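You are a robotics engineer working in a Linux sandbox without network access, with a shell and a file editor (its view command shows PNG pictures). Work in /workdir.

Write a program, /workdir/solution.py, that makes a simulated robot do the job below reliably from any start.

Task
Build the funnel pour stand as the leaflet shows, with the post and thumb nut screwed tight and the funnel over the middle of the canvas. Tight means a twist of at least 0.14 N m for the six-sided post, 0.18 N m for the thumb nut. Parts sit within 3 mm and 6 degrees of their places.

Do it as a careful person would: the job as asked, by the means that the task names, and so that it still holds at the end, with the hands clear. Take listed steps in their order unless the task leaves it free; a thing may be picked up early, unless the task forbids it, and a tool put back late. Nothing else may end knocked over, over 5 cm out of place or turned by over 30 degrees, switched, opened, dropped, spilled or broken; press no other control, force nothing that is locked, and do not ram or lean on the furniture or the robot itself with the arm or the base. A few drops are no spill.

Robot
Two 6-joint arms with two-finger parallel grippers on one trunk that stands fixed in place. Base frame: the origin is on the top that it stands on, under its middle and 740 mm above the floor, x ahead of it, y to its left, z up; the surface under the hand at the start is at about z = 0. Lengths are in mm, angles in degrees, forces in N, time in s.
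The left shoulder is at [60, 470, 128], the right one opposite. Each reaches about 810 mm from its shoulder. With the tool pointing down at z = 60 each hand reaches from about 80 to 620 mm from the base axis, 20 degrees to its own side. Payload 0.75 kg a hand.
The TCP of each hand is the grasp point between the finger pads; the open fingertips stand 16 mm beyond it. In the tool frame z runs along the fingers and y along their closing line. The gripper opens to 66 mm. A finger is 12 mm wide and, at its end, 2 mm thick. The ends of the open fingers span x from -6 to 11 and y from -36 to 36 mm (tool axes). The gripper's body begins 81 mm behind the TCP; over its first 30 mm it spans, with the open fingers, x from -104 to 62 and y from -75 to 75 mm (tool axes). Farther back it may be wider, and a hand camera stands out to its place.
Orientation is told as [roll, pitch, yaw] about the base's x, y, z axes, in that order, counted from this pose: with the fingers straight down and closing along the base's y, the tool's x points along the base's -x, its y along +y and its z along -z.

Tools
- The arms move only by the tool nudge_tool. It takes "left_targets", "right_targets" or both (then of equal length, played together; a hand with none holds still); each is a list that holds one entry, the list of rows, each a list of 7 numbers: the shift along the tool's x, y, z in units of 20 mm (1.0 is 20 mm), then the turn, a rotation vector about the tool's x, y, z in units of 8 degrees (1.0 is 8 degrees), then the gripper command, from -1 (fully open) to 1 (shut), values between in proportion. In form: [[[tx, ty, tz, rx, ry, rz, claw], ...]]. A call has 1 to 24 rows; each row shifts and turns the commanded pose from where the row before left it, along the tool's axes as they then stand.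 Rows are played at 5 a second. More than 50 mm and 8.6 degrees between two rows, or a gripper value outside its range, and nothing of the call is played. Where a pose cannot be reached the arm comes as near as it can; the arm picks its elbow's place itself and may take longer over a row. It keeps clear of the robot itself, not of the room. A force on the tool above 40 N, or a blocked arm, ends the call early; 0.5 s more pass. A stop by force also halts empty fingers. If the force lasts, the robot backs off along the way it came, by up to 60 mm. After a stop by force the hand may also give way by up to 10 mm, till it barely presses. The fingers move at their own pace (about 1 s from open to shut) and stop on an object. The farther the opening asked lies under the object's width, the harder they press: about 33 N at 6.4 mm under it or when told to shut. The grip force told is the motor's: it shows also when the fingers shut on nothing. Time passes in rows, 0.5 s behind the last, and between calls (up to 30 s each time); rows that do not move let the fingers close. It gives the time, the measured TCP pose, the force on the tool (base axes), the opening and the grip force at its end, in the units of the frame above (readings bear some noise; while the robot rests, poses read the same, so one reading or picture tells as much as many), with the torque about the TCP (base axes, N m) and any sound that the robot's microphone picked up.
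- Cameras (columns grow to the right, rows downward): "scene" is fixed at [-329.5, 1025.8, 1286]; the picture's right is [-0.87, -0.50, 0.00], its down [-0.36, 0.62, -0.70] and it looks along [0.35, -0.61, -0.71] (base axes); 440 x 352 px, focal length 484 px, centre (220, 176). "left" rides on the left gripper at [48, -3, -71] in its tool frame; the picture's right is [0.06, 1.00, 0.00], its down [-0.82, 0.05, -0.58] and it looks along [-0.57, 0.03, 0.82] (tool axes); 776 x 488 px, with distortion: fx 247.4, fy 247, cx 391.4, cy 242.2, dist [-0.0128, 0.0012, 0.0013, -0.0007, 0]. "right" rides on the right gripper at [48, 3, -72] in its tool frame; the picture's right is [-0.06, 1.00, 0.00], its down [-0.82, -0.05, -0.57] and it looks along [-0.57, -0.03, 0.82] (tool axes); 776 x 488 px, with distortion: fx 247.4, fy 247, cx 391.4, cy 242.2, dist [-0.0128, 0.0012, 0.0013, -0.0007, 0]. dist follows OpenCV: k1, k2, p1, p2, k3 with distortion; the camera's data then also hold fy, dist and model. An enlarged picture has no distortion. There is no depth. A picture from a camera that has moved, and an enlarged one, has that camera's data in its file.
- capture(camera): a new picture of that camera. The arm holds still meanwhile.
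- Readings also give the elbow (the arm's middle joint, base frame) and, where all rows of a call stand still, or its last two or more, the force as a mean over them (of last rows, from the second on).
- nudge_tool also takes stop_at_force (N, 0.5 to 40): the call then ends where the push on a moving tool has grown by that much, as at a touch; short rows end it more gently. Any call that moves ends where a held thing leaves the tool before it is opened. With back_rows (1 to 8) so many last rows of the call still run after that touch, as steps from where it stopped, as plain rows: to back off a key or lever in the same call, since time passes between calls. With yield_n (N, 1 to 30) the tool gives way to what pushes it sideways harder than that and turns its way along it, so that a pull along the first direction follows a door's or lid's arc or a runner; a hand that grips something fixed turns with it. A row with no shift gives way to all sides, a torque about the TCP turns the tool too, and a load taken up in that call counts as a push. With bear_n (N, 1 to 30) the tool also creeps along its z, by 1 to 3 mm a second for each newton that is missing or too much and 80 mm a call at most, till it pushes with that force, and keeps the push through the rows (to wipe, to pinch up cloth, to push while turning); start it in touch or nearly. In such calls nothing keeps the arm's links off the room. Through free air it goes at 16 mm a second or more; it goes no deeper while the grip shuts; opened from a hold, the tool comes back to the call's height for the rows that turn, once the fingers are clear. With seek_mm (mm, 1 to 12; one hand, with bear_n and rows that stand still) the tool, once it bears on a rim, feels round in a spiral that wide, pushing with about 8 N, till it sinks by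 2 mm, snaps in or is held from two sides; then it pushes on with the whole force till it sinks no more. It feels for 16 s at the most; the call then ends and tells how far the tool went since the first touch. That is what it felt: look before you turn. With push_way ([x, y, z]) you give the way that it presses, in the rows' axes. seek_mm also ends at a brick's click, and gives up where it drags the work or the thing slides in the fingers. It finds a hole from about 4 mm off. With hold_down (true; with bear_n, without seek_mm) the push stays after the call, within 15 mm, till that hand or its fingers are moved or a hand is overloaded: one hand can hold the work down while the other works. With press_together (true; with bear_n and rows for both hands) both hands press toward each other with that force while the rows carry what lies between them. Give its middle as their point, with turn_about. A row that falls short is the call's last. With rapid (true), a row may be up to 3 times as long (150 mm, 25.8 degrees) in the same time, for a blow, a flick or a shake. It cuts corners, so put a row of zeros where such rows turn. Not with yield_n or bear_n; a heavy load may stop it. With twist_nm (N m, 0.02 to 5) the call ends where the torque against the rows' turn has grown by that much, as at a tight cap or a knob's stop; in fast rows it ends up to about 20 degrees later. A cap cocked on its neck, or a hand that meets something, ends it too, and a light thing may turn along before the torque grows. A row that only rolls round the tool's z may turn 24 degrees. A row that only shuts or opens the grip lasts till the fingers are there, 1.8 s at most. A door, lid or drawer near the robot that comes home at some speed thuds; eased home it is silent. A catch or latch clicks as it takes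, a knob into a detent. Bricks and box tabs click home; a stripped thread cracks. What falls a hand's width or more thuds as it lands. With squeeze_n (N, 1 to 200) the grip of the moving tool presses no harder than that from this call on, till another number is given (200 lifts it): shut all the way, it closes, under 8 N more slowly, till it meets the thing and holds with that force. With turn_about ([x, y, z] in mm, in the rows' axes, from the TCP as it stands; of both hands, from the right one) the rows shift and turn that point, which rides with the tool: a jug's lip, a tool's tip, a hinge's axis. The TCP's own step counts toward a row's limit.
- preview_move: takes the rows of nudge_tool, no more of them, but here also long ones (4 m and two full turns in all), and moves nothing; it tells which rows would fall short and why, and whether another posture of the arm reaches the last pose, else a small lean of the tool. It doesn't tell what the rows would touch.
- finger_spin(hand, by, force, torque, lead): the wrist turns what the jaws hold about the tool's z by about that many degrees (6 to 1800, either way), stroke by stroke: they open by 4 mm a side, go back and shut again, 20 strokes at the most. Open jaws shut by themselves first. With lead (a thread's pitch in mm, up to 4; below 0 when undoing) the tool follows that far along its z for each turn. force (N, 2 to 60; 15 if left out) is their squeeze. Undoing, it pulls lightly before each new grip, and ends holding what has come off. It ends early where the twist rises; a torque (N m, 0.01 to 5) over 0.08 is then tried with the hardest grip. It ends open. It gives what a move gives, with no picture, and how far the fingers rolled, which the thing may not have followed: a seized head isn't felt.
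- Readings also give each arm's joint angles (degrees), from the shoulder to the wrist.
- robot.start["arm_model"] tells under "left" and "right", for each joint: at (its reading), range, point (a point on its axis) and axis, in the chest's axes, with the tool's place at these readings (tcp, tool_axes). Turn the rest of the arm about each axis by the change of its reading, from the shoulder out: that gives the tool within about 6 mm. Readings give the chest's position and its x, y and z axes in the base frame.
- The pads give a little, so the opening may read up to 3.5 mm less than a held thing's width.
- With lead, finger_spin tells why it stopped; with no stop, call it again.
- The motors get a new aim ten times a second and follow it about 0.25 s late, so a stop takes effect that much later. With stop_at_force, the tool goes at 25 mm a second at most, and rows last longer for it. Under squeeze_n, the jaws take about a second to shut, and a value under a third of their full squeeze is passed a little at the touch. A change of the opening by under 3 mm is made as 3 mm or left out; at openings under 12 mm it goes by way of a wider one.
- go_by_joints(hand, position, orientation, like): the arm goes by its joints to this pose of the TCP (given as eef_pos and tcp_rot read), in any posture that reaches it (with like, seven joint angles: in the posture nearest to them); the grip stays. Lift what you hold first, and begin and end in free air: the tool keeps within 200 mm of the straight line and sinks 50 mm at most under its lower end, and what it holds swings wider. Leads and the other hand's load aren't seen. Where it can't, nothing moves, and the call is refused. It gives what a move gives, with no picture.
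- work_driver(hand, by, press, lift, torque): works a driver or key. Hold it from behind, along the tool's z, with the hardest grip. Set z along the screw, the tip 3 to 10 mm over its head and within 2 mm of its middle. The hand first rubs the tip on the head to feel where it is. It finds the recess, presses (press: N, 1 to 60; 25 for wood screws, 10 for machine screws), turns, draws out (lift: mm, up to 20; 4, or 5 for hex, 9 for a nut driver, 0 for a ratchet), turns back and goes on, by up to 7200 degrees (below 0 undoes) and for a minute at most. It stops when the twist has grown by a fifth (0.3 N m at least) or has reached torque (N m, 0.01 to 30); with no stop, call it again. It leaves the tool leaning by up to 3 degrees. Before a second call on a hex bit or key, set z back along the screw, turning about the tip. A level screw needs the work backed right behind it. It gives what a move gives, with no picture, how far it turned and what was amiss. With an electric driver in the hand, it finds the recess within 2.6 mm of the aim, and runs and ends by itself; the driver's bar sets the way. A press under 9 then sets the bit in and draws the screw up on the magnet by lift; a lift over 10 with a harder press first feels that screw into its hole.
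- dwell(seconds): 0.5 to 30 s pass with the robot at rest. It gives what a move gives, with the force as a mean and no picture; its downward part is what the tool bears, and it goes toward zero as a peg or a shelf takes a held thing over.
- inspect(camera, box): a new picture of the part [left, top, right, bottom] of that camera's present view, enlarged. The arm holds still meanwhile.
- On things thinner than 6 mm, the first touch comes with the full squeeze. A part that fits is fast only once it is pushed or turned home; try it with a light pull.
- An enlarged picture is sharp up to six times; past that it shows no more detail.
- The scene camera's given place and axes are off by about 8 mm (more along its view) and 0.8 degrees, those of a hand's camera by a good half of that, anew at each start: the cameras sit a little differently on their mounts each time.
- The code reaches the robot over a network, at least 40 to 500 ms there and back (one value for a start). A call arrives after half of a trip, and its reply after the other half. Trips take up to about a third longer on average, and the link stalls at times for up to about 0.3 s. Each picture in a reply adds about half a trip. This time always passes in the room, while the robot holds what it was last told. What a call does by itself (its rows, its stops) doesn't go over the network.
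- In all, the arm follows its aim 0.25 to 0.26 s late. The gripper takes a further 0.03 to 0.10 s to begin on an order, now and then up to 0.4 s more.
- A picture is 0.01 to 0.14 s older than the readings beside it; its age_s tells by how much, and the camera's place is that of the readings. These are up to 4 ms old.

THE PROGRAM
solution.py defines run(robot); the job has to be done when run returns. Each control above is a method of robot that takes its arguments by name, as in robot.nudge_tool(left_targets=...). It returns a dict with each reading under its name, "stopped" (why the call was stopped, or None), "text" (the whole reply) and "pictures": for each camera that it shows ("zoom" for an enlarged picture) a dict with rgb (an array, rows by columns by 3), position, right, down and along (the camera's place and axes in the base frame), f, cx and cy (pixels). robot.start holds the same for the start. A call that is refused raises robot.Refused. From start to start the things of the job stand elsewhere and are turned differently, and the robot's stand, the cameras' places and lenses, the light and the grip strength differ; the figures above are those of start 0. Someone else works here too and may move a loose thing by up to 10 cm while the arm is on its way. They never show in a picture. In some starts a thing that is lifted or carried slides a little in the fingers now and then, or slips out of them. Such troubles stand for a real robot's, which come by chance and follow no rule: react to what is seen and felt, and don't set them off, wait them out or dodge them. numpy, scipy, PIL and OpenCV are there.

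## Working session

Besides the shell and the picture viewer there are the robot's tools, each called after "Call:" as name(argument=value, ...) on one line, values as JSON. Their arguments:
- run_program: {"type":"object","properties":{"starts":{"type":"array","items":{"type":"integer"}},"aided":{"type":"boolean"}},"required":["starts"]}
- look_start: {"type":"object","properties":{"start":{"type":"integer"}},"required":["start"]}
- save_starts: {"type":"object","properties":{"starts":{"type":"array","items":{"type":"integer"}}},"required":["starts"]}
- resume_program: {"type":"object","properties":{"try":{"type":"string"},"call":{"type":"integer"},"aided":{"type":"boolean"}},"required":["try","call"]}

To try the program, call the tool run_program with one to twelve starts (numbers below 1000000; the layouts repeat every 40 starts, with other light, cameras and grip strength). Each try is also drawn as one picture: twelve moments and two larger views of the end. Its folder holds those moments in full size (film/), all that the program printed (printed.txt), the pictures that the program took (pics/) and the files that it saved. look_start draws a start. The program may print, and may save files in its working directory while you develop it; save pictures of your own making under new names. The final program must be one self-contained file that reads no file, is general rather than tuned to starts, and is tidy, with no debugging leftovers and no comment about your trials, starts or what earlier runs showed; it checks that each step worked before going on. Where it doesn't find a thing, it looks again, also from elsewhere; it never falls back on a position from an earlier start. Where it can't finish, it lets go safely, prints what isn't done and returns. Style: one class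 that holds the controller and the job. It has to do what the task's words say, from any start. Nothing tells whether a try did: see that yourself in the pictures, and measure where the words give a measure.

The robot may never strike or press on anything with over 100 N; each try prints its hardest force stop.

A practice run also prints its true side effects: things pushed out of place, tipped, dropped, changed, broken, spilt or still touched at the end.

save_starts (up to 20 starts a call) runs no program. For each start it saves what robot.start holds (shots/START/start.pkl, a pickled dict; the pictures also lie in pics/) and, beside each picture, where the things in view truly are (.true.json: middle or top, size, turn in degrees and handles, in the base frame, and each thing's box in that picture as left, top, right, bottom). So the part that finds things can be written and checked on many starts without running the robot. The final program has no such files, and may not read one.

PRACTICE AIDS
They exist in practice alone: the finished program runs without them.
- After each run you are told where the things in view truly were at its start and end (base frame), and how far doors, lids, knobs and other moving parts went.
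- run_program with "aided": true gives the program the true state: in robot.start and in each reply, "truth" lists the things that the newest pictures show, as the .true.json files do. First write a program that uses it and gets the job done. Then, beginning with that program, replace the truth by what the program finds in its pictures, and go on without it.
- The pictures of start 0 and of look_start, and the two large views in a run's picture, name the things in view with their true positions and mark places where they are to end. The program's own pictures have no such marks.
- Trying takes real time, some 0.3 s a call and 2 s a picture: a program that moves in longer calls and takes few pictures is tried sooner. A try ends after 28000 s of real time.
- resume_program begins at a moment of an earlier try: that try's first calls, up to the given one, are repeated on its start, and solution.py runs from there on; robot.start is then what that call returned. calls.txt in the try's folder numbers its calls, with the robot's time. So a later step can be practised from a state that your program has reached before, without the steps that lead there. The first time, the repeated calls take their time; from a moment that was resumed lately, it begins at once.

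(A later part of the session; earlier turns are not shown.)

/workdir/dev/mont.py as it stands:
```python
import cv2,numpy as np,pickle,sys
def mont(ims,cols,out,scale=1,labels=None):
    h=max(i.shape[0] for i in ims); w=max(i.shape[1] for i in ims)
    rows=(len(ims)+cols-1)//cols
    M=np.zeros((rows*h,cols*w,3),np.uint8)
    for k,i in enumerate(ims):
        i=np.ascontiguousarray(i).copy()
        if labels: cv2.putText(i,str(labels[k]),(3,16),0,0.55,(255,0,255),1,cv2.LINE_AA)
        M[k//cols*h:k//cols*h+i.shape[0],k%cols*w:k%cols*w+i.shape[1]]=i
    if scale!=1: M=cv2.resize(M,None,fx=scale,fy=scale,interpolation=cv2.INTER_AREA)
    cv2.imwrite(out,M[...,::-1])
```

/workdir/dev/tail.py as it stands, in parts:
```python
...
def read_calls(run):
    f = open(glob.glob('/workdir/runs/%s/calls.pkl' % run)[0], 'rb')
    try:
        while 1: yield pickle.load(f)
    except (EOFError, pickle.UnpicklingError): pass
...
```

```bash
cd /workdir; cat dev/mk.py dev/tail.py dev/R.py dev/ed.py dev/replay.py; cat lg dev/lg 2>/dev/null; ls runs
```

```text
"""mk.py [RUN CALL] [until=N] [files]: the logged build; with RUN and CALL it resumes from that step's snapshot"""
import sys,build
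a=sys.argv[1:]; extra=''
if a and a[0][0].isdigit(): extra+='RESUME = %r, %s\n'%tuple(a[:2]); a=a[2:]
for x in a: extra+='_J.until = %s\n'%x[6:] if x.startswith('until=') else open('/workdir/dev/'+x).read()
open('/workdir/solution.py','w').write("import os\nos.environ['OMP_NUM_THREADS']=os.environ['OPENBLAS_NUM_THREADS']='1'\n"+build.source()+open('/workdir/dev/tail.py').read()+extra)


# ================================================================ development harness
import pickle, time, sys, os, traceback, glob, resource
np.set_printoptions(precision=1, suppress=True, linewidth=200)
_out = open(os.environ.get('OUT', 'out.txt'), 'a')
_J = Record(job=None, depth=0)
def log(*a):
    print('#%-4d' % (_J.job.robot.n if _J.job and _J.job.robot else 0) + '  ' * _J.depth, *a, file=_out, flush=True)
def _strip(rep, n):
    rep = dict(rep); pics = rep.get('pictures') or {}
    if n:
        for v in pics.values(): os.makedirs('p', exist_ok=True); cv2.imwrite('p/%d.png' % n, v['rgb'])
    rep['pictures'] = {k: {**v, 'rgb': None} for k, v in pics.items()}; return rep
SNAPPED = ['track_pan', 'measure_grip', 'detect', 'confirm', 'pick', 'shove', 'insert', 'tighten', 'move_canvas', 'travel']
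def read_calls(run):
    f = open(glob.glob('/workdir/runs/%s/calls.pkl' % run)[0], 'rb')
    try:
        while 1: yield pickle.load(f)
    except (EOFError, pickle.UnpicklingError): pass
class Halt(BaseException): pass
class Recorder:
    def __init__(s, robot):
        s.r = robot; s.n = 0; s.Refused = robot.Refused; s.start = robot.start
        s.f = open('calls.pkl', 'wb'); pickle.dump((0, 'start', {}, _strip(s.start, 0)), s.f)
    def __getattr__(s, name):
        def call(**kw):
            s.n += 1
            try: rep = getattr(s.r, name)(**kw)
            except s.r.Refused as e:
                log('REFUSED', name, e); s.n -= REFUSED_UNCOUNTED; raise
            pickle.dump((s.n, name, kw, _strip(rep, s.n if name in ('capture', 'inspect') else 0)), s.f); s.f.flush()
            if rep.get('stopped'): log('STOP', rep['stopped'][:90], *[l[-24:] for l in rep['text'].splitlines() if 'first touch' in l])
            if 'sound' in rep.get('text', '').lower(): log('SOUND', [l for l in rep['text'].splitlines() if 'sound' in l.lower()])
            return rep
        return call
REFUSED_UNCOUNTED = 0
def _pose(T): return '%s t%.0f h%.0f' % (T[:3, 3], angle(T[:3, 2], Z), heading(T[:3, 0]))
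def _tool(T): return '%s lean %.0f>%.0f' % (T[:3, 3], lean_of(T), heading(T[:3, 2]))
def _show(x):
    if isinstance(x, Record): return getattr(x, 'hand', None) or getattr(x, 'name', '')
    return '%.1f' % x if isinstance(x, (int, float)) else ''
def _force(arm): return 'F%s gap %.1f' % (np.array(_J.job.reading[arm.hand + '_contact_force']), arm.gap)
def _wrap(name, after=None, enter=True):
    owner = FunnelStand if hasattr(FunnelStand, name) else None
    fn = getattr(owner, name) if owner else globals()[name]
    def call(*a, **k):
        b = a[1:] if owner else a; t = time.process_time()
        if enter: log(name, *filter(None, map(_show, b)))
        _J.depth += enter
        try: r = fn(*a, **k)
        finally: _J.depth -= enter
        if after:
            m = after(r, *b, **k); t = time.process_time() - t
            if m: log('=' if enter else name, m, '(%.0fs)' % t if t > 3 and not enter else '')
        return r
    setattr(owner, name, call) if owner else globals().__setitem__(name, call)
_support = support
def support(*a):
    _J.last = _support(*a); return _J.last
_wrap('survey', lambda r: ' | '.join('%s %s' % (t.name, _pose(t.pose)) for t in [_J.job.pan] + _J.job.fixtures[:3]) + ' errors %s' % [a.errors[:6] for a in _J.job.arms])
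for _n in ('place_pan', 'install', 'install_canvas', 'move_canvas', 'tighten', 'search', 'recover', 'set_down', 'insert'): _wrap(_n)
_wrap('find', lambda r, name, *a: '%s %s' % (name, '%s %.2f/%.2f' % (_pose(r.pose), *r.score) if r else None), False)
_wrap('refit', lambda r, *a: setattr(_J, 'refit', r), False)
_wrap('track_pan', lambda r, v: '%s %s %.2f/%.2f' % (r, _pose(_J.job.pan.pose), *_J.refit.score), False)
_wrap('confirm', lambda r, arm, p: '%s %.2f' % (_pose(p.pose), _J.refit.score[0]), False)
_wrap('measure_grip', lambda r, arm, v: 'in tool %s axis %s h%.0f %.2f' % (arm.grip[:3, 3], 100 * arm.grip[:3, 2], heading(arm.grip[:3, 0]), _support(arm.held, v, _J.job.blockers(arm.held))[0]), False)
_wrap('take_hold', lambda r, arm, p, *a: '%s in tool %s h%.0f %s' % (p.name, arm.grip[:3, 3], heading(arm.grip[:3, 0]), _force(arm)), False)
_wrap('plan_move', lambda r, arms, sc, t, seat: r and '%s %.1f pick %s place %s %s' % (r.arm.hand, r.cost, _tool(t.pose @ r.grasp), _tool(r.place), '' if r.seat is seat else 'REST') or 'NONE', False)
_wrap('plan_canvas', lambda r, *a: r and '%.1f pick %s tilt %d place %s tilt %d' % (r.cost, _tool(r.pick[0] @ r.grasp), r.pick[1], _tool(r.place[0] @ r.grasp), r.place[1]) or 'NONE', False)
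_wrap('plan_pan_place', lambda r, *a: _pose(r), False)
_wrap('shove', lambda r, plan, *a: '%s from %s by %s got %s' % (plan.arm.hand, _tool(plan.tool), (plan.move @ plan.tool - plan.tool)[:3, 3], r[:3, 3]))
_wrap('lower', lambda r, arm, goal, mouth: '%s miss %s %s' % (r, arm.tool[:3, 3] - goal[:3, 3], _force(arm)), False)
_wrap('feel_down', lambda r, arm, goal, level: '%s foot %s' % (r, ((arm.tool - goal) @ arm.grip)[:3, 3]), False)
_wrap('track_base', lambda r, p, v: p.seat[0] != 'pan' and '%s %.2f' % (_pose(_J.job.named(p.seat[0]).pose), _J.refit.score[0]), False)
_wrap('on_seat', lambda r, p: '%s %s' % (r, twist_of(inverse(_J.job.seat_of(p)) @ p.pose)[:3]), False)
_wrap('ring_offset', lambda r, p: '%.2f' % r, False)
_wrap('roll', lambda r, arm, d, **k: r and 'q5 %.0f T%s %s' % (arm.q[5], 100 * np.array(_J.job.reading[arm.hand + '_wrist_torque']), _force(arm)), False)
_wrap('gone', lambda r, t, *a: r and t.name, False)
_wrap('route', lambda r, arm, sc, goal: r is None and 'NONE %s -> %s' % (_tool(arm.tool), _tool(goal)), False)
_init = Setback.__init__
Setback.__init__ = lambda s, m: (log('SETBACK', m), _init(s, m))[1]
# ---- snapshots
import io
_IDS = {id(v): (n, k) for n, kind in KINDS.items() for k, v in vars(kind).items() if v is not None}
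class _Rgb(np.ndarray): pass
_make_view = make_view
def make_view(picture, arm, reading):
    v = _make_view(picture, arm, reading); v.rgb = v.rgb.view(_Rgb); v.rgb.call = _J.job.robot.n if _J.job else 0; return v
class _P(pickle.Pickler):
    def persistent_id(s, o):
        if id(o) in _IDS: return ('kind', *_IDS[id(o)])
        if isinstance(o, _Rgb) and hasattr(o, 'call'): return ('rgb', o.call)
        if isinstance(o, Recorder): return ('robot',)
class _U(pickle.Unpickler):
    def persistent_load(s, p):
        if p[0] == 'kind': return getattr(KINDS.get(p[1]), p[2], None)
        if p[0] == 'robot': return None
        rgb = cv2.GaussianBlur(cv2.imread('/workdir/runs/%s/p/%d.png' % (s.run, p[1])), (0, 0), 0.7).view(_Rgb); rgb.call = p[1]; return rgb
def snap(label, *args):
    if not _J.job.robot or not _J.job.robot.r: return
    b = io.BytesIO(); state = dict(vars(_J.job)); state['reading'] = {k: v for k, v in state['reading'].items() if k != 'pictures'}
    _P(b).dump((state, args))
    with open('snaps.pkl', 'ab') as f: pickle.dump((_J.job.robot.n, label, b.getvalue()), f)
def snaps(run):
    f = open('/workdir/runs/%s/snaps.pkl' % run, 'rb')
    try:
        while 1: yield pickle.load(f)
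    except (EOFError, pickle.UnpicklingError): pass
def unsnap(run, data):
    u = _U(io.BytesIO(data)); u.run = run; state, args = u.load(); job = FunnelStand.__new__(FunnelStand); vars(job).update(state); return job, args
def _snapping(name):
    fn = getattr(FunnelStand, name)
    def call(s, *a, **k):
        snap(name, a, k); return fn(s, *a, **k)
    setattr(FunnelStand, name, call)
for _n in SNAPPED: _snapping(_n)
_persist = FunnelStand.persist
def _persist2(s, step, *a):
    _J.step += 1
    if _J.step <= _J.skip: return True
    if _J.step > _J.until: return False
    def again():
        _J.tries[_J.step] = _J.tries.get(_J.step, 0) + 1
        if _J.tries[_J.step] > _J.most: raise Halt()
        log('STEP', _J.step); snap('step', _J.step); return step()
    return _persist(s, again, *a)
FunnelStand.persist = _persist2
_J.step, _J.skip, _J.until, _J.tries, _J.most = 0, 0, 99, {}, 5
RESUME = None
def run(robot):
    rec = Recorder(robot); _J.job = FunnelStand(rec)
    if RESUME:
        _J.job, (step,) = unsnap(RESUME[0], [d for n, label, d in snaps(RESUME[0]) if (n, label) == (RESUME[1], 'step')][-1])
        _J.job.robot, rec.n, _J.skip = rec, RESUME[1], step - 1
    try: _J.job.build()
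    except Halt: log('HALT'); print('halted in step', _J.step)
    except Exception as e: log(traceback.format_exc()); print('CRASH', repr(e))
    log('END t=%.0f cpu=%.0f mem=%d' % (_J.job.reading['t'], time.process_time(), resource.getrusage(resource.RUSAGE_SELF).ru_maxrss / 1024))
"""from R import *; J,(a,k)=state('028_start3',200,'track_pan') -> job state and arguments at that snapshot; sol.* holds the program"""
import os,sys,types,linecache,build
os.environ.setdefault('OUT','/dev/stdout'); os.environ['OMP_NUM_THREADS']=os.environ['OPENBLAS_NUM_THREADS']='1'
text=build.source()+open('/workdir/dev/tail.py').read(); sol=types.ModuleType('sol'); sys.modules['sol']=sol
linecache.cache['/workdir/dev/_sol.py']=(len(text),None,text.splitlines(True),'/workdir/dev/_sol.py'); exec(compile(text,'/workdir/dev/_sol.py','exec'),sol.__dict__)
globals().update({k:v for k,v in sol.__dict__.items() if not k.startswith('__')})
from mont import mont
def states(run,label,lo=0,hi=99999):
    for n,l,d in snaps(run):
        if l==label and lo<=n<=hi:
            J,a=unsnap(run,d); J.n=n; sol._J.job=J; sol._J.depth=0; yield J,a
def state(run,n,label): return next(states(run,label,n))
def draw(v,things,blockers=(),gamma=1,W=500):
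    s=min(W/v.rgb.shape[1],W/v.rgb.shape[0]); im=cv2.resize((255*(np.asarray(v.rgb)/255.)**gamma).astype(np.uint8),None,fx=s,fy=s,interpolation=cv2.INTER_AREA if s<1 else cv2.INTER_CUBIC)
    for t in things:
        for u in (outline(v,t,blockers,5/s).pixels+.5)*s-.5: cv2.circle(im,tuple(np.round(u*16).astype(int).tolist()),12,(0,255,0),-1,cv2.LINE_AA,4)
    return im
def show(ims,cols=3,labels=None): mont(ims,cols,'/workdir/pics/a.png',labels=labels)
def truths(run):
    """call -> {name: [(centre, yaw, tilt)]}, the newest known"""
    out={}; cur={}
    for n,nm,kw,r in read_calls(run):
        new={}
        for t in [t for t in r.get('truth',[]) if 'yaw' in t]: new.setdefault(t['name'],[]).append((np.array(t['centre']),t['yaw'],t['tilt']))
        cur={**cur,**new}; out[n]=cur
    return out
def true_local(T,name):
    c,yaw,_=T['drip pan'][0]; p,y,_=T[name][0]
    return apply(turn(Z,-yaw),p-c)[:2]-MIDDLE[:2], wrap(y-yaw,90)
def edit(path, *pairs):
    path='/workdir/'+path; s=open(path).read()
    for a,b in pairs:
        assert s.count(a)==1,(s.count(a),a)
        s=s.replace(a,b)
    open(path,'w').write(s)
def redef(path, name, text):
    """replaces a function or method"""
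    import re
    path='/workdir/'+path; s=open(path).read(); ind=re.match(r' *',text.lstrip('\n'))[0]
    m=re.search(r'^%sdef %s\(.*?(?=\n+(?:%s|)[^ \n]|\Z)'%(ind,name,ind),s,re.S|re.M); assert m,name
    open(path,'w').write(s[:m.start()]+text.strip('\n')+s[m.end():]+('\n' if m.end()==len(s) else ''))
"""replay.py RUN: runs the present source against the recorded replies, till they run out or differ in kind"""
from R import *
import cv2
run_=sys.argv[1]; calls=read_calls(run_)
class Fake:
    class Refused(Exception): pass
    r=None; n=0
    def __init__(s):
        s.start=next(calls)[3]
        for k,v in s.start['pictures'].items(): v['rgb']=np.zeros((488,776,3),np.uint8)
    def __getattr__(s,name):
        def call(**kw):
            try: n,nm,_,rep=next(calls)
            except StopIteration: raise Halt()
            if nm!=name: raise Halt()
            s.n=n
            for v in rep['pictures'].values():
                if name in('capture','inspect'): v['rgb']=cv2.imread('/workdir/runs/%s/p/%d.png'%(run_,n))
            return rep
        return call
sol._J.job=J=FunnelStand(Fake())
try: J.build()
except Halt: print('end of record')
#!/bin/bash
# lg RUN lo hi : filtered log
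awk -v lo=${2:-0} -v hi=${3:-99999} '{n=substr($1,2)+0; if(n>=lo&&n<=hi)print}' /workdir/runs/$1/out.txt | cut -c1-${W:-150} | grep -v "${F:-on_seat False\|confirm\|track_pan True\|find riser\|take_hold}"
003_start0
004_start39
005_start39
006_start1
007_start2
007_start39
008_start5
009_start5
010_start5
011_start5
012_start39
012_start5
013_start39
014_start39
015_start39
016_start39
016_start5
017_start39
018_start39
019_start39
020_start39
021_start39
022_start39
023_start39
024_start39
025_start1
025_start11
025_start13
025_start18
025_start2
025_start22
025_start24
025_start27
025_start28
025_start39
025_start5
025_start9
026_start39
027_start3
027_start36
028_start2
028_start3
028_start36
029_start2
029_start3
030_start3
031_start0
031_start1
031_start10
031_start18
031_start24
031_start36
031_start39
031_start5
032_start0
032_start1
032_start18
032_start24
032_start36
032_start39
```

```bash
cd /workdir; ls runs/032_start0 runs/032_start0/film; cat dev/c.py dev/t4.py; sed -n 274,281p src/m_control.py; ls dev
```

```text
runs/032_start0:
calls.pkl
calls.txt
film
film.png
out.txt
p
pics
printed.txt
snaps.pkl
solution.py

runs/032_start0/film:
00_0s.png
01_49s.png
02_84s.png
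03_164s.png
04_258s.png
05_366s.png
06_567s.png
07_742s.png
08_914s.png
09_1125s.png
10_1320s.png
11_1598s.png
import sys,numpy as np
from R import *
run,lo,hi,h=sys.argv[1],int(sys.argv[2]),int(sys.argv[3]),sys.argv[4]
for n,name,kw,r in read_calls(run):
    if lo<=n<=hi and h+'_eef_pos' in r:
        rows=np.array(kw.get(h+'_targets',[[[0]*7]])[0])
        print(n,name[:5],len(rows),'d',(read_pose(r,h)[:3,:3]@rows[:,:3].sum(0)*20),'pos',np.array(r[h+'_eef_pos']),'yaw',r[h+'_tcp_rot'][2],'F',np.array(r[h+'_contact_force']),'T',100*np.array(r[h+'_wrist_torque']),'gap',r[h+'_finger_gap'],r['stopped'] or '')
from R import *
run,h,name=sys.argv[1:4]; rng=[tuple(map(int,a.split('-'))) for a in sys.argv[4:]]
for n,nm,kw,r in read_calls(run):
    if any(a<=n<=b for a,b in rng) and h+'_targets' in kw:
        rows=np.array(kw[h+'_targets'][0]); tz=read_pose(r,h)[:3,2]@r[h+'_wrist_torque']
        t=[(t['yaw'],t['centre'][2]) for t in r.get('truth',[]) if name in t['name'] or 'ring' in t['name'][:4] or 'pan' in t['name']]
        print(n,'cmd %+.1f'%(8*rows[:,5].sum()),'q5 %.1f'%r[h+'_joint angles'][6],'T %.2f'%tz,'gap',r[h+'_finger_gap'],'grip',r[h+'_grasp_force'],t,(r['stopped'] or '')[:50])
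                self.track_pan(views)
            if self.detect(part, views, middle_of(part), 25, poses=[part.pose]):
                break
            if not self.detect(part, views, middle_of(part), 130):
                self.search(part)
        else:
            raise Setback(f"the {part.name} can't be made out")
        for other in self.parts:
007_start2.ba
007_start2.cal
007_start2.poses
007_start39.ba
007_start39.cal
007_start39.poses
025_1.cal
025_1.things
025_11.cal
025_11.things
025_13.cal
025_13.things
025_18.cal
025_18.things
025_2.cal
025_2.things
025_22.cal
025_22.things
025_24.cal
025_24.things
025_27.cal
025_27.things
025_28.cal
025_28.things
025_39.cal
025_39.things
025_5.cal
025_5.things
025_9.cal
025_9.things
M.py
R.py
Rold.py
S.py
__pycache__
build.py
c.py
cold.py
e1.py
e2.py
ed.py
kin.py
lg
lib0.py
mk.py
mont.py
p1.py
p10.py
p11.py
p12.py
p2.py
p3.py
p4.py
p5.py
p6.py
p7.py
p8.py
p9.py
pc.py
pics.py
replay.py
t1.py
t10.py
t11.py
t12.py
t13.py
t14.py
t15.py
t16.py
t17.py
t18.py
t19.py
t2.py
t3.py
t4.py
t5.py
t6.py
t7.py
t8.py
t9.py
tail.py
tail_old.py
tr.py
truth.py
u1.py
u10.py
u11.py
u12.py
u2.py
u3.py
u4.py
u5.py
u6.py
u7.py
u8.py
u9.py
v1.py
v10.py
v11.py
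v12.py
v2.py
v3.py
v4.py
v5.py
v6.py
v7.py
v8.py
v9.py
vis.py
w1.py
w2.py
w3.py
w4.py
w5.py
w6.py
w7.py
w8.py
x1.py
```

```bash
cd /workdir/dev; ./lg 032_start0 | head -150
```

```text
#0    STEP 1
#0    survey
#57     find canvas [268.  267.2  42.2] t1 h90 0.72/0.61 
#57     find funnel [ 394.  -158.3   11.7] t73 h82 0.75/0.85 (4s)
#57     find ring arm [ 273.1 -354.9    6.6] t0 h85 0.73/0.84 
#57     find divider [ 267.7 -155.6    6.7] t0 h124 0.72/0.63 
#57     find nut [ 186.9 -190.2    7.2] t3 h-0 0.62/0.67 
#57     find sleeve [ 422.8 -219.8    5.9] t1 h-2 0.76/0.44 
#57   = pan [206.    5.3   0. ] t0 h-179 | board [ 309.6 -256.7    0. ] t0 h0 | board [307.9 267.1   0. ] t0 h0 | leaflet [568.6  -3.3   0. ] t0 h-1 e
#57   STEP 2
#57   place_pan
#57     plan_pan_place [206.    5.3   0. ] t0 h-179 
#57   STEP 3
#57   install riser
#66     plan_move left 0.0 pick [404.8 260.9  29.8] lean 0>-66 place [266.3  -4.2  32. ] lean 0>-74  
#76     insert left riser
#80       measure_grip in tool [-0.4 -0.1 24.6] axis [ -3.4  -0.5 -99.9] h32 0.62 
#92       feel_down True foot [0.4 0.2 6.9] 
#93       lower True miss [ 0.6 -0.7 -0.4] F[ 0.1 -1.   7.7] gap 22.4 
#105    on_seat True [-0.9  0.2  0.1] 
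#105  STEP 4
#105  install riser
#115    plan_move left 0.0 pick [369.9 339.2  30.2] lean 0>-156 place [146.7  -7.9  31.7] lean 0>-20  
#125    insert left riser
#130      measure_grip in tool [ 0.  -0.  23.9] axis [ -3.4  -0.9 -99.9] h123 0.71 
#141      feel_down True foot [ 0.2 -0.6  7.3] 
#142      lower True miss [ 0.1 -0.2 -0.7] F[-0.8  5.6  6. ] gap 22.8 
#154    on_seat True [ 1.  -0.8  1.4] 
#154  STEP 5
#154  install riser
#164    plan_move left 0.5 pick [225.2 172.   30.8] lean 15>88 place [264.2  70.   31.7] lean 15>-58  
#174    insert left riser
#179      measure_grip in tool [ 3.5 -0.2 22.4] axis [-26.7   0.  -96.4] h32 0.65 
#190      feel_down True foot [-0.3 -0.2  7.9] 
#191      lower True miss [-0.3 -0.2  0.9] F[-1.1  1.3 16.4] gap 23.1 
#203    on_seat True [-0.8  0.2  0.1] 
#203  STEP 6
#203  install riser
#211    plan_move left 0.7 pick [336.6 199.1  30.1] lean 15>175 place [143.5  65.5  32.4] lean 15>-87  
#222    insert left riser
#227      measure_grip in tool [ 4.9 -0.3 23.6] axis [-29.    0.6 -95.7] h47 0.65 
#238      feel_down True foot [ 0.  -0.1  7.6] 
#239      lower True miss [ 0.  -0.5  0.5] F[ 0.7 -0.8  9.3] gap 22.8 
#251    on_seat True [3.4 0.5 3.2] 
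#251  STEP 7
#251  install_canvas
#260    find canvas [267.9 267.1  41.5] t0 h90 0.81/0.88 
#260    move_canvas canvas
#260      plan_canvas 8.9 pick [266.2 203.9  49.5] lean 90>100 tilt 35 place [271.6  30.1  45. ] lean 90>-169 tilt 30 (6s)
#274      measure_grip in tool [14.3  7.5 62.3] axis [   0.8 -100.    -0.3] h-1 0.67 
#289    find canvas [206.1  30.9  39. ] t0 h-179 0.71/0.31 
#289    shove 0.0
#299    = left from [294.7  32.5  60.6] lean 0>-14 by [-7.7 -0.2 -0. ] got [-8.3  0.5 -0. ] 
#308    find canvas [205.   30.8  39. ] t0 h-179 0.70/0.30 
#308  STEP 8
#308  install post
#318    find post [ 400.7 -336.7    5.1] t0 h-2 0.72/0.21 
#318    plan_move right 0.0 pick [ 400.8 -336.8   80.1] lean 0>133 place [207.6 -74.8  88.7] lean 0>-4  
#328    insert right post
#334      measure_grip in tool [ 0.2  0.5 76.3] axis [  -0.6   -0.1 -100. ] h-180 0.90 
#342      feel_down False foot [-0.6  1.1  9.6] 
#343      STOP stopped in row 3 (right hand): it sank and bears again, or is held from two sides; the com ouch: [1.3, -3.4, -10.7]
#343      feel_down True foot [ 0.4  2.4 -1.2] 
#344      lower True miss [ 0.9 -1.5  1.5] F[ -4.4 -11.9  -4.1] gap 20.5 
#357    find post [207.8 -75.4  14.9] t0 h-72 0.62/0.06 (3s)
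#357    on_seat True [ 0.1 -1.1  8. ] 
#357  tighten post
#408    STOP stopped in row 14 (right hand): the torque grew by the amount asked; the commanded pose is
#408    roll q5 24 T[-17.  28.  -1.] F[-0.2 -0.3  0.8] gap 20.5 
#410    STOP stopped in row 3 (right hand): the torque grew by the amount asked; the commanded pose is 
#410    roll q5 32 T[ 7. 44. -7.] F[-0.4 -0.1  1.1] gap 21.4 
#422  find post [209.1 -75.1   7.9] t1 h-132 0.69/0.07 
#422  STEP 9
#422  install sleeve
#431    find sleeve [ 421.4 -222.3    5.2] t0 h-73 0.80/0.22 
#431    plan_move right 1.8 pick [ 422.3 -222.8   41.1] lean 15>155 place [209.  -76.2 111.8] lean 14>62  
#442    insert right sleeve
#447      measure_grip in tool [ 8.7  0.5 33. ] axis [-25.5  -0.1 -96.7] h75 0.89 
#447      track_base [209.4 -74.1   6.7] t1 h-131 0.65 
#458      feel_down True foot [-0.4  0.1 77.8] 
#465      lower True miss [-0.2  0.5  2.2] F[ 0.4  0.  13.9] gap 19.1 
#477    find sleeve [207.7 -75.5  77.2] t2 h-170 0.73/0.88 
#477    on_seat True [ 0.7 -0.1  2.1] 
#477  STEP 10
#477  install ring arm
#485    find ring arm [ 270.  -354.2    6.2] t0 h84 0.68/0.85 
#485    plan_move right 0.1 pick [ 270.9 -353.5   27.5] lean 7>-141 place [209.8 -74.3 146. ] lean 8>-125  
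#495    insert right ring arm
#500      measure_grip in tool [-1.7  0.5 20.6] axis [ 13.2  -0.3 -99.1] h135 0.90 
#500      track_base [208.8 -75.4   7.1] t0 h-130 0.75 
#511      feel_down True foot [ 0.  -0.4 27.7] 
#514      lower True miss [-0.2  0.6  2.5] F[ 2.7  5.5 15. ] gap 22.8 
#526    find ring arm [208.8 -77.1 128.5] t3 h98 0.67/0.71 
#526    on_seat True [-0.1  2.4  2.9] 
#526  STEP 11
#526  install nut
#534    find nut [ 185.5 -189.7    6.3] t1 h1 0.68/0.90 
#534    plan_move right 0.0 pick [ 185.5 -189.8   25.3] lean 0>100 place [211.7 -76.5 172.5] lean 1>-167  
#545    insert right nut
#550      measure_grip in tool [-0.8  0.6 18.4] axis [   0.5   -0.  -100. ] h30 0.85 
#550      track_base [208.3 -76.6   8. ] t0 h-132 0.83 
#563      feel_down True foot [-0.6 -0.  -0.1] 
#564      lower True miss [-0.4 -0.1 -0.2] F[-1.6  0.7  8. ] gap 27.1 
#577    find nut [209.7 -76.6 153.2] t1 h78 0.69/0.81 
#577    on_seat True [-2.4 -0.8  7.9] 
#577  tighten nut
#639    STOP stopped in row 16 (right hand): the torque grew by the amount asked; the commanded pose is
#639    roll q5 7 T[ 25.   0. -21.] F[-1.7 -3.1  0.2] gap 27.1 
#641    STOP stopped in row 3 (right hand): the torque grew by the amount asked; the commanded pose is 
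#641    roll q5 10 T[ 16.  -8. -23.] F[-2.1 -2.6  0. ] gap 27.1 
#653  find nut [208.6 -77.5 147.2] t0 h-118 0.77/0.83 
#653  STEP 12
#661  find ring arm [208.9 -77.8 127.1] t0 h96 0.64/0.78 
#661  ring_offset 4.86 
#661  shove 15.0
#679  = left from [198.3  26.7 144.1] lean 0>-82 by [8.9 0.5 0. ] got [8.7 2.1 0. ] 
#679  tighten nut
#687    STOP stopped in row 6 (right hand): the torque grew by the amount asked; the commanded pose is 
#687    roll q5 -76 T[ 26.   5. -14.] F[-0.4 -0.4 -0.2] gap 27.1 
#689    STOP stopped in row 3 (right hand): the torque grew by the amount asked; the commanded pose is 
#689    roll q5 -74 T[ 26.   8. -17.] F[-1.2 -2.7 -0.1] gap 27.1 
#701  find ring arm [208.  -78.9 126.8] t0 h90 0.80/0.78 
#701  ring_offset -0.59 
#701  STEP 13
#701  install funnel
#709    find funnel [ 392.7 -157.9   12.4] t72 h79 0.79/0.90 
#709    plan_move left 3.0 pick [411.3 -96.8  34.7] lean 54>-94 place [205.8  24.4 152.6] lean 22>46  
#724    insert left funnel
#731      measure_grip in tool [-24.   -1.1  62.6] axis [ 39.5   1.1 -91.8] h-31 0.59 
#731      track_base [207.6 -78.8 127.4] t0 h90 0.79 
#738      feel_down False foot [ 0.3 -0.8 29.3] 
#738      lower False miss [-0.1 -0.1 29.3] F[  2.8 -16.7   3.6] gap 54.5 
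#743      measure_grip in tool [-24.   -1.2  62.6] axis [ 39.5   1.2 -91.9] h-32 0.59 
#743      track_base [207.6 -78.4 127.2] t0 h90 0.82 
#753      feel_down False foot [ 1.4 -0.2 23.9] 
#753      lower False miss [ 1.4  0.2 23.9] F[  3.  -16.4   3.1] gap 54.5 
#758      measure_grip in tool [-24.   -1.   62.6] axis [ 39.4   1.  -91.9] h-32 0.59 
#758      track_base [207.7 -78.7 127.1] t0 h90 0.82 
#773      feel_down True foot [-0.   0.5 19.2] 
#775      lower True miss [-0.9  0.1  1.6] F[-1.7 -8.9 14.9] gap 54.5 
#786    find funnel [208.3  25.8  86.6] t1 h76 0.64/0.79 (3s)
#786    on_seat True [-0.7  0.2  1.1] 
#786  STEP 14
#786  install divider
#795    find divider [ 266.8 -154.4    6.6] t1 h-146 0.67/0.81 
#795    plan_move right 0.1 pick [ 266.5 -153.7   50.5] lean 7>-86 place [207.8  25.4 183.6] lean 7>60  
#806    insert right divider
#811      measure_grip in tool [ 4.7  0.7 42.5] axis [-12.5  -0.5 -99.2] h-120 0.80 
#811      track_base [208.2  25.9  85.8] t0 h93 0.64 
#823      feel_down True foot [ 0.6  0.2 16.5] 
```

```bash
cd /workdir/dev; python3 t4.py 032_start0 right nut 395-413 630-644 683-692 | cut -c1-200; python3 t4.py 032_start0 right post 402-413 | cut -c1-200;  grep -A3 -m1 '"text"' /dev/null; python3 - <<'E'
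from R import *
for n,nm,kw,r in read_calls('032_start0'):
    if n in (639,641): print(n,kw.keys(),r['text'])
E
```

```text
395 cmd +0.5 q5 -97.5 T 0.02 gap 33.0 grip 0.0 [(-179.0, 11.0), (174.0, 16.0), (-64.0, 14.0)] 
396 cmd +0.0 q5 -97.5 T 0.06 gap 23.1 grip 33.3 [(-179.0, 11.0), (174.0, 16.0), (-64.0, 14.0)] 
397 cmd +240.0 q5 141.6 T -0.10 gap 23.1 grip 33.0 [(-179.0, 11.0), (174.0, 16.0), (-64.0, 14.0)] 
398 cmd +0.0 q5 142.4 T 0.02 gap 33.3 grip 0.1 [(-179.0, 11.0), (174.0, 16.0), (-64.0, 14.0)] 
399 cmd -240.0 q5 -97.1 T 0.03 gap 33.3 grip 0.0 [(-179.0, 11.0), (174.0, 16.0), (-64.0, 14.0)] 
400 cmd +0.1 q5 -97.6 T 0.06 gap 33.3 grip 0.1 [(-179.0, 11.0), (174.0, 16.0), (-64.0, 14.0)] 
401 cmd +0.5 q5 -97.1 T -0.00 gap 33.3 grip 0.1 [(-179.0, 11.0), (174.0, 16.0), (-64.0, 14.0)] 
402 cmd +0.0 q5 -96.9 T 0.01 gap 23.1 grip 32.8 [(-179.0, 11.0), (174.0, 16.0), (-64.0, 14.0)] 
403 cmd +240.0 q5 142.2 T -0.06 gap 23.1 grip 32.9 [(-179.0, 11.0), (174.0, 16.0), (-64.0, 14.0)] 
404 cmd +0.0 q5 142.5 T -0.03 gap 33.3 grip 0.0 [(-179.0, 11.0), (174.0, 16.0), (-64.0, 14.0)] 
405 cmd -240.0 q5 -96.6 T -0.03 gap 33.3 grip 0.0 [(-179.0, 11.0), (174.0, 16.0), (-64.0, 14.0)] 
406 cmd -0.2 q5 -97.1 T -0.03 gap 33.3 grip 0.0 [(-179.0, 11.0), (174.0, 16.0), (-64.0, 14.0)] 
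407 cmd +0.0 q5 -97.1 T 0.01 gap 23.1 grip 32.9 [(-179.0, 11.0), (174.0, 16.0), (-64.0, 14.0)] 
408 cmd +240.0 q5 24.3 T 0.03 gap 20.5 grip 32.6 [(-179.0, 11.0), (174.0, 16.0), (-64.0, 14.0)] stopped in row 14 (right hand): the torque grew by
409 cmd -0.0 q5 23.8 T -0.05 gap 20.5 grip 33.0 [(-179.0, 11.0), (174.0, 16.0), (-64.0, 14.0)] 
410 cmd +40.0 q5 31.6 T 0.09 gap 21.4 grip 32.3 [(-179.0, 11.0), (174.0, 16.0), (-64.0, 14.0)] stopped in row 3 (right hand): the torque grew by 
411 cmd -0.0 q5 30.9 T -0.03 gap 21.1 grip 33.2 [(-179.0, 11.0), (174.0, 16.0), (-64.0, 14.0)] 
412 cmd +0.0 q5 31.4 T 0.02 gap 33.3 grip 0.0 [(-179.0, 11.0), (174.0, 16.0), (-64.0, 14.0)] 
413 cmd -0.3 q5 31.2 T -0.00 gap 33.3 grip 0.1 [(-179.0, 11.0), (174.0, 16.0), (-64.0, 14.0)] 
630 cmd -225.0 q5 -131.1 T 0.04 gap 40.9 grip 0.0 [(-179.0, 11.0), (-173.0, 133.0), (-1.0, 155.0)] 
631 cmd -0.1 q5 -131.6 T 0.00 gap 40.9 grip 0.1 [(-179.0, 11.0), (-173.0, 133.0), (-1.0, 155.0)] 
632 cmd +0.0 q5 -131.8 T 0.03 gap 27.1 grip 32.7 [(-179.0, 11.0), (-173.0, 133.0), (-2.0, 155.0)] 
633 cmd +225.0 q5 92.5 T -0.04 gap 27.1 grip 32.6 [(-179.0, 11.0), (-174.0, 135.0), (134.0, 154.0)] 
634 cmd +0.0 q5 93.2 T -0.05 gap 40.9 grip 0.1 [(-179.0, 11.0), (-174.0, 135.0), (134.0, 154.0)] 
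635 cmd -225.0 q5 -131.5 T -0.01 gap 40.9 grip 0.0 [(-179.0, 11.0), (-174.0, 135.0), (134.0, 154.0)] 
636 cmd +0.1 q5 -131.6 T -0.04 gap 40.9 grip 0.0 [(-179.0, 11.0), (-174.0, 135.0), (134.0, 154.0)] 
637 cmd +0.4 q5 -131.1 T 0.01 gap 40.9 grip 0.1 [(-179.0, 11.0), (-174.0, 135.0), (134.0, 154.0)] 
638 cmd +0.0 q5 -131.1 T -0.02 gap 27.1 grip 33.3 [(-179.0, 11.0), (-174.0, 135.0), (133.0, 154.0)] 
639 cmd +225.0 q5 6.7 T 0.20 gap 27.1 grip 33.0 [(-179.0, 11.0), (-175.0, 136.0), (-4.0, 154.0)] stopped in row 16 (right hand): the torque grew by
640 cmd -0.0 q5 6.4 T 0.16 gap 27.1 grip 32.6 [(-179.0, 11.0), (-175.0, 136.0), (-4.0, 154.0)] 
641 cmd +40.0 q5 9.8 T 0.22 gap 27.1 grip 32.6 [(-179.0, 11.0), (-175.0, 136.0), (-7.0, 154.0)] stopped in row 3 (right hand): the torque grew by 
642 cmd -0.0 q5 9.1 T 0.19 gap 27.1 grip 33.6 [(-179.0, 11.0), (-175.0, 136.0), (-7.0, 154.0)] 
643 cmd +0.0 q5 8.3 T 0.05 gap 40.9 grip 0.0 [(-179.0, 11.0), (-175.0, 136.0), (-7.0, 154.0)] 
644 cmd -0.4 q5 8.0 T 0.01 gap 40.9 grip 0.1 [(-179.0, 11.0), (-175.0, 136.0), (-7.0, 154.0)] 
683 cmd +0.0 q5 -107.4 T -0.01 gap 40.9 grip 0.0 [(-179.0, 11.0), (-180.0, 136.0), (-9.0, 154.0)] 
684 cmd +0.9 q5 -107.0 T 0.06 gap 40.9 grip 0.0 [(-179.0, 11.0), (-180.0, 136.0), (-9.0, 154.0)] 
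685 cmd +0.2 q5 -106.8 T 0.01 gap 40.9 grip 0.2 [(-179.0, 11.0), (-180.0, 136.0), (-9.0, 154.0)] 
686 cmd +0.0 q5 -106.9 T 0.03 gap 29.0 grip 32.9 [(-179.0, 11.0), (-180.0, 136.0), (-9.0, 154.0)] 
687 cmd +225.0 q5 -76.0 T 0.13 gap 27.1 grip 33.2 [(-179.0, 11.0), (-180.0, 136.0), (-10.0, 154.0)] stopped in row 6 (right hand): the torque grew by 
688 cmd -0.0 q5 -76.4 T 0.08 gap 27.1 grip 32.5 [(-179.0, 11.0), (-180.0, 136.0), (-9.0, 154.0)] 
689 cmd +40.0 q5 -74.4 T 0.17 gap 27.1 grip 32.8 [(-179.0, 11.0), (-180.0, 136.0), (-10.0, 154.0)] stopped in row 3 (right hand): the torque grew by 
690 cmd -0.0 q5 -74.7 T 0.07 gap 27.1 grip 33.2 [(-179.0, 11.0), (-180.0, 136.0), (-9.0, 154.0)] 
691 cmd +0.0 q5 -75.3 T 0.02 gap 40.9 grip 0.0 [(-179.0, 11.0), (-180.0, 136.0), (-9.0, 154.0)] 
692 cmd -0.3 q5 -75.2 T -0.01 gap 40.9 grip 0.1 [(-179.0, 11.0), (-180.0, 136.0), (-9.0, 154.0)] 
402 cmd +0.0 q5 -96.9 T 0.01 gap 23.1 grip 32.8 [(-179.0, 11.0), (174.0, 16.0), (-71.0, 85.0)] 
403 cmd +240.0 q5 142.2 T -0.06 gap 23.1 grip 32.9 [(-179.0, 11.0), (174.0, 16.0), (50.0, 84.0)] 
404 cmd +0.0 q5 142.5 T -0.03 gap 33.3 grip 0.0 [(-179.0, 11.0), (174.0, 16.0), (50.0, 84.0)] 
405 cmd -240.0 q5 -96.6 T -0.03 gap 33.3 grip 0.0 [(-179.0, 11.0), (174.0, 16.0), (111.0, 84.0)] 
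406 cmd -0.2 q5 -97.1 T -0.03 gap 33.3 grip 0.0 [(-179.0, 11.0), (174.0, 16.0), (111.0, 84.0)] 
407 cmd +0.0 q5 -97.1 T 0.01 gap 23.1 grip 32.9 [(-179.0, 11.0), (174.0, 16.0), (111.0, 84.0)] 
408 cmd +240.0 q5 24.3 T 0.03 gap 20.5 grip 32.6 [(-179.0, 11.0), (174.0, 16.0), (18.0, 84.0)] stopped in row 14 (right hand): the torque grew by
409 cmd -0.0 q5 23.8 T -0.05 gap 20.5 grip 33.0 [(-179.0, 11.0), (174.0, 16.0), (18.0, 84.0)] 
410 cmd +40.0 q5 31.6 T 0.09 gap 21.4 grip 32.3 [(-179.0, 11.0), (174.0, 16.0), (18.0, 84.0)] stopped in row 3 (right hand): the torque grew by 
411 cmd -0.0 q5 30.9 T -0.03 gap 21.1 grip 33.2 [(-179.0, 11.0), (174.0, 16.0), (18.0, 84.0)] 
412 cmd +0.0 q5 31.4 T 0.02 gap 33.3 grip 0.0 [(-179.0, 11.0), (174.0, 16.0), (18.0, 84.0)] 
413 cmd -0.3 q5 31.2 T -0.00 gap 33.3 grip 0.1 [(-179.0, 11.0), (174.0, 16.0), (18.0, 84.0)] 
639 dict_keys(['right_targets', 'twist_nm']) t: 1229.3
left_eef_pos: [203.3, 349.6, 257.4]
left_tcp_rot: [0.2, -2.7, 0.5]
left_contact_force: [-0.4, -0.4, -0.1]
left_wrist_torque: [-0.01, 0.04, 0.03]
left_finger_gap: 65.7
left_grasp_force: 0.1
left_joint angles: [42.2, -33.5, 0.0, 114.7, -2.0, 96.9, 42.4]
left_elbow: [-26.1, 548.1, 410.9]
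right_eef_pos: [209.5, -72.6, 168.0]
right_tcp_rot: [2.3, -1.6, 61.3]
right_contact_force: [-1.7, -3.1, 0.2]
right_wrist_torque: [0.25, 0.0, -0.21]
right_finger_gap: 27.1
right_grasp_force: 33.0
right_joint angles: [68.4, 12.1, 0.0, 85.9, 2.1, 80.2, 6.7]
right_elbow: [105.0, -357.8, 409.1]
right joints allow a turn about the tool's z of: [170.0, -180.0]
chest position: [0.2, 0.1, 128.1]
chest axes: [[1.0, 0.0, 0.0], [0.0, 1.0, 0.0], [0.0, 0.0, 1.0]]
stopped in row 16 (right hand): the torque grew by the amount asked; the commanded pose is now the measured one
641 dict_keys(['right_targets', 'twist_nm']) t: 1231.7
left_eef_pos: [203.3, 349.6, 257.4]
left_tcp_rot: [0.2, -2.7, 0.5]
left_contact_force: [0.2, -0.5, -0.1]
left_wrist_torque: [-0.04, 0.0, 0.0]
left_finger_gap: 65.7
left_grasp_force: 0.1
left_joint angles: [42.2, -33.5, 0.0, 114.7, -2.0, 96.9, 42.4]
left_elbow: [-26.1, 548.1, 410.9]
right_eef_pos: [209.4, -72.8, 168.1]
right_tcp_rot: [2.3, -1.4, 58.3]
right_contact_force: [-2.1, -2.6, 0.0]
right_wrist_torque: [0.16, -0.08, -0.23]
right_finger_gap: 27.1
right_grasp_force: 32.6
right_joint angles: [68.5, 12.1, 0.0, 85.9, 2.0, 80.3, 9.8]
right_elbow: [104.1, -358.0, 409.1]
right joints allow a turn about the tool's z of: [160.0, -180.0]
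chest position: [0.2, 0.1, 128.1]
chest axes: [[1.0, 0.0, 0.0], [0.0, 1.0, 0.0], [0.0, 0.0, 1.0]]
stopped in row 3 (right hand): the torque grew by the amount asked; the commanded pose is now the measured one
```

```bash
cd /workdir/dev; ./lg 032_start39 50 110; python3 c.py 032_start39 66 90 right | cut -c1-220;  python3 c.py 032_start39 66 90 left | cut -c1-220 | head -3
```

```text
#57     find canvas [285.9 270.8  41.2] t0 h89 0.79/0.84 
#57     find funnel [ 433.  -149.5    5.2] t66 h73 0.72/0.87 (3s)
#57     find ring arm [ 349.2 -307.     6. ] t0 h179 0.69/0.81 
#57     find divider [ 293.2 -230.9    6.3] t0 h-29 0.68/0.70 
#57     find nut [ 191.9 -237.4    4.3] t30 h171 0.72/0.78 
#57     find sleeve [ 421.3 -269.6    6.2] t0 h-1 0.71/0.68 
#57   = pan [313.    4.5   0. ] t0 h-91 | board [ 319.7 -261.3    0. ] t0 h-1 | board [326.1 270.1   0. ] t0 h-1 | leaflet [592.7   0.6   0. ] t0 h-1 
#57   STEP 2
#57   place_pan
#57     plan_pan_place [198.  -19.5   0. ] t0 h-96 
#57     shove 200.0 3.0
#73       STOP stopped in row 1 (left hand): the held thing left the tool; the commanded pose is now the 
#77       STOP stopped in row 5 (left hand): the arm was blocked; the commanded pose is now the measured 
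#81       STOP stopped in row 5 (left hand): the arm was blocked; the commanded pose is now the measured 
#85       STOP stopped in row 6 (left hand): the force on the tool passed its limit at 40 N (the readings
#85       SETBACK the left arm was stopped: stopped in row 6 (left hand): the force on the tool passed its limit at 40 N (the readings are from after 
#85   recover
#88     STOP stopped in row 6 (left hand): the force on the tool passed its limit at 40 N (the readings
#88     SETBACK the left arm was stopped: stopped in row 6 (left hand): the force on the tool passed its limit at 40 N (the readings are from after th
#88   recover
#96     track_pan False [313.    4.5   0. ] t0 h-91 0.34/0.38 
#96   STEP 2
#96   place_pan
#96     plan_pan_place [198.3 -16.7  -1. ] t0 h-96 
#96     shove 200.0 3.0
66 nudge 1 d [0. 0. 0.] pos [ 192.5 -341.9  261.3] yaw 3.2 F [-1.4 -0.9 -1.8] T [15. -6.  1.] gap 66.0 
67 nudge 1 d [0. 0. 0.] pos [ 192.5 -341.9  261.3] yaw 3.2 F [-1.5 -0.9 -0.9] T [11. -5.  1.] gap 66.0 
68 nudge 1 d [0. 0. 0.] pos [ 192.5 -341.9  261.3] yaw 3.2 F [-0.7  0.  -1. ] T [11. -9.  2.] gap 66.0 
69 nudge 1 d [0. 0. 0.] pos [ 192.5 -341.9  261.4] yaw 3.2 F [-0.4 -0.2 -0.7] T [14. -9. -3.] gap 66.0 
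70 nudge 1 d [0. 0. 0.] pos [ 192.5 -341.9  261.4] yaw 3.2 F [-0.6 -0.1 -0.8] T [12. -4. -2.] gap 66.0 
71 nudge 1 d [0. 0. 0.] pos [ 192.6 -341.9  261.4] yaw 3.2 F [-1.4 -0.1 -0.1] T [10. -8.  6.] gap 66.0 
72 nudge 1 d [0. 0. 0.] pos [ 192.7 -342.   261.5] yaw 3.2 F [ 0.1  0.  -0.2] T [11. -5. -3.] gap 66.0 
73 nudge 1 d [0. 0. 0.] pos [ 192.6 -342.   261.5] yaw 3.2 F [-1.2 -0.8 -1.3] T [ 8. -3.  1.] gap 66.0 stopped in row 1 (left hand): the held thing left the tool; the commanded pose is now the measured one
74 nudge 1 d [0. 0. 0.] pos [ 192.7 -342.   261.5] yaw 3.2 F [-0.1  0.  -0.6] T [ 8. -3.  0.] gap 66.0 
75 nudge 1 d [0. 0. 0.] pos [ 192.7 -342.   261.5] yaw 3.2 F [-0.3 -0.1 -0.5] T [10.  0.  5.] gap 66.0 
76 nudge 1 d [0. 0. 0.] pos [ 192.7 -342.   261.5] yaw 3.2 F [-0.6 -0.6 -0.3] T [ 9. -2.  1.] gap 66.0 
77 nudge 1 d [0. 0. 0.] pos [ 192.6 -342.1  261.5] yaw 3.2 F [ 0.1  0.4 -0.9] T [4. 0. 2.] gap 66.0 stopped in row 5 (left hand): the arm was blocked; the commanded pose is now the measured one
78 nudge 1 d [0. 0. 0.] pos [ 192.7 -342.   261.5] yaw 3.2 F [-0.2 -0.1  0. ] T [ 8. -1.  1.] gap 66.0 
79 nudge 1 d [0. 0. 0.] pos [ 192.7 -342.1  261.5] yaw 3.2 F [-0.7 -0.8  0.1] T [10. -2.  0.] gap 66.0 
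80 nudge 1 d [0. 0. 0.] pos [ 192.7 -342.1  261.5] yaw 3.2 F [ 0.2 -0.9 -0.7] T [6. 0. 0.] gap 66.0 
81 nudge 1 d [0. 0. 0.] pos [ 192.6 -342.1  261.5] yaw 3.2 F [-0.6 -0.2 -0.6] T [ 4. -3.  1.] gap 66.0 stopped in row 5 (left hand): the arm was blocked; the commanded pose is now the measured one
82 nudge 1 d [0. 0. 0.] pos [ 192.7 -342.1  261.5] yaw 3.2 F [-0.3  1.  -0.2] T [ 0. -1. -2.] gap 66.0 
83 nudge 1 d [0. 0. 0.] pos [ 192.7 -342.1  261.5] yaw 3.2 F [ 0.7 -0.3 -0.6] T [ 5. -5.  4.] gap 66.0 
84 nudge 1 d [0. 0. 0.] pos [ 192.7 -342.1  261.5] yaw 3.2 F [-0.3 -0.2 -1.7] T [1. 0. 3.] gap 66.0 
85 nudge 1 d [0. 0. 0.] pos [ 192.7 -342.1  261.5] yaw 3.2 F [-1.   0.2 -0.5] T [ 4. -2. -2.] gap 66.0 stopped in row 6 (left hand): the force on the tool passed its limit at 40 N (the readings are from after the stop); 
86 nudge 1 d [0. 0. 0.] pos [ 192.7 -342.1  261.5] yaw 3.2 F [-0.4  0.1 -0.3] T [ 4.  5. -1.] gap 66.0 
87 nudge 1 d [0. 0. 0.] pos [ 192.7 -342.1  261.5] yaw 3.2 F [-0.5  0.  -0.1] T [ 0. -3.  0.] gap 66.0 
88 nudge 1 d [0. 0. 0.] pos [ 192.7 -342.1  261.5] yaw 3.2 F [ 0.3  0.2 -0.6] T [-3. -1. -4.] gap 66.0 stopped in row 6 (left hand): the force on the tool passed its limit at 40 N (the readings are from after the stop); 
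89 nudge 1 d [0. 0. 0.] pos [ 192.7 -342.1  261.5] yaw 3.2 F [ 0.1  0.4 -0.2] T [ 3. -1.  1.] gap 66.0 
90 nudge 1 d [0. 0. 0.] pos [ 192.7 -342.1  261.5] yaw 3.2 F [-0.1 -0.5  0. ] T [ 0. -1. -1.] gap 66.0 
66 nudge 2 d [ 3.4 -2.8 18.6] pos [417.4  36.9  22.8] yaw 91.9 F [ 5.3 -5.7 -7.1] T [-19. -28.   4.] gap 23.6 
67 nudge 2 d [-0.3  2.5  0.9] pos [416.6  37.9  25.2] yaw 91.8 F [ 7.2 -7.  -5.7] T [-17. -29.   2.] gap 23.6 
68 nudge 2 d [0. 0. 0.] pos [415.5  37.2  26.4] yaw 91.9 F [ 14.  -14.1   0. ] T [ 40.  25. -10.] gap 3.8 
```

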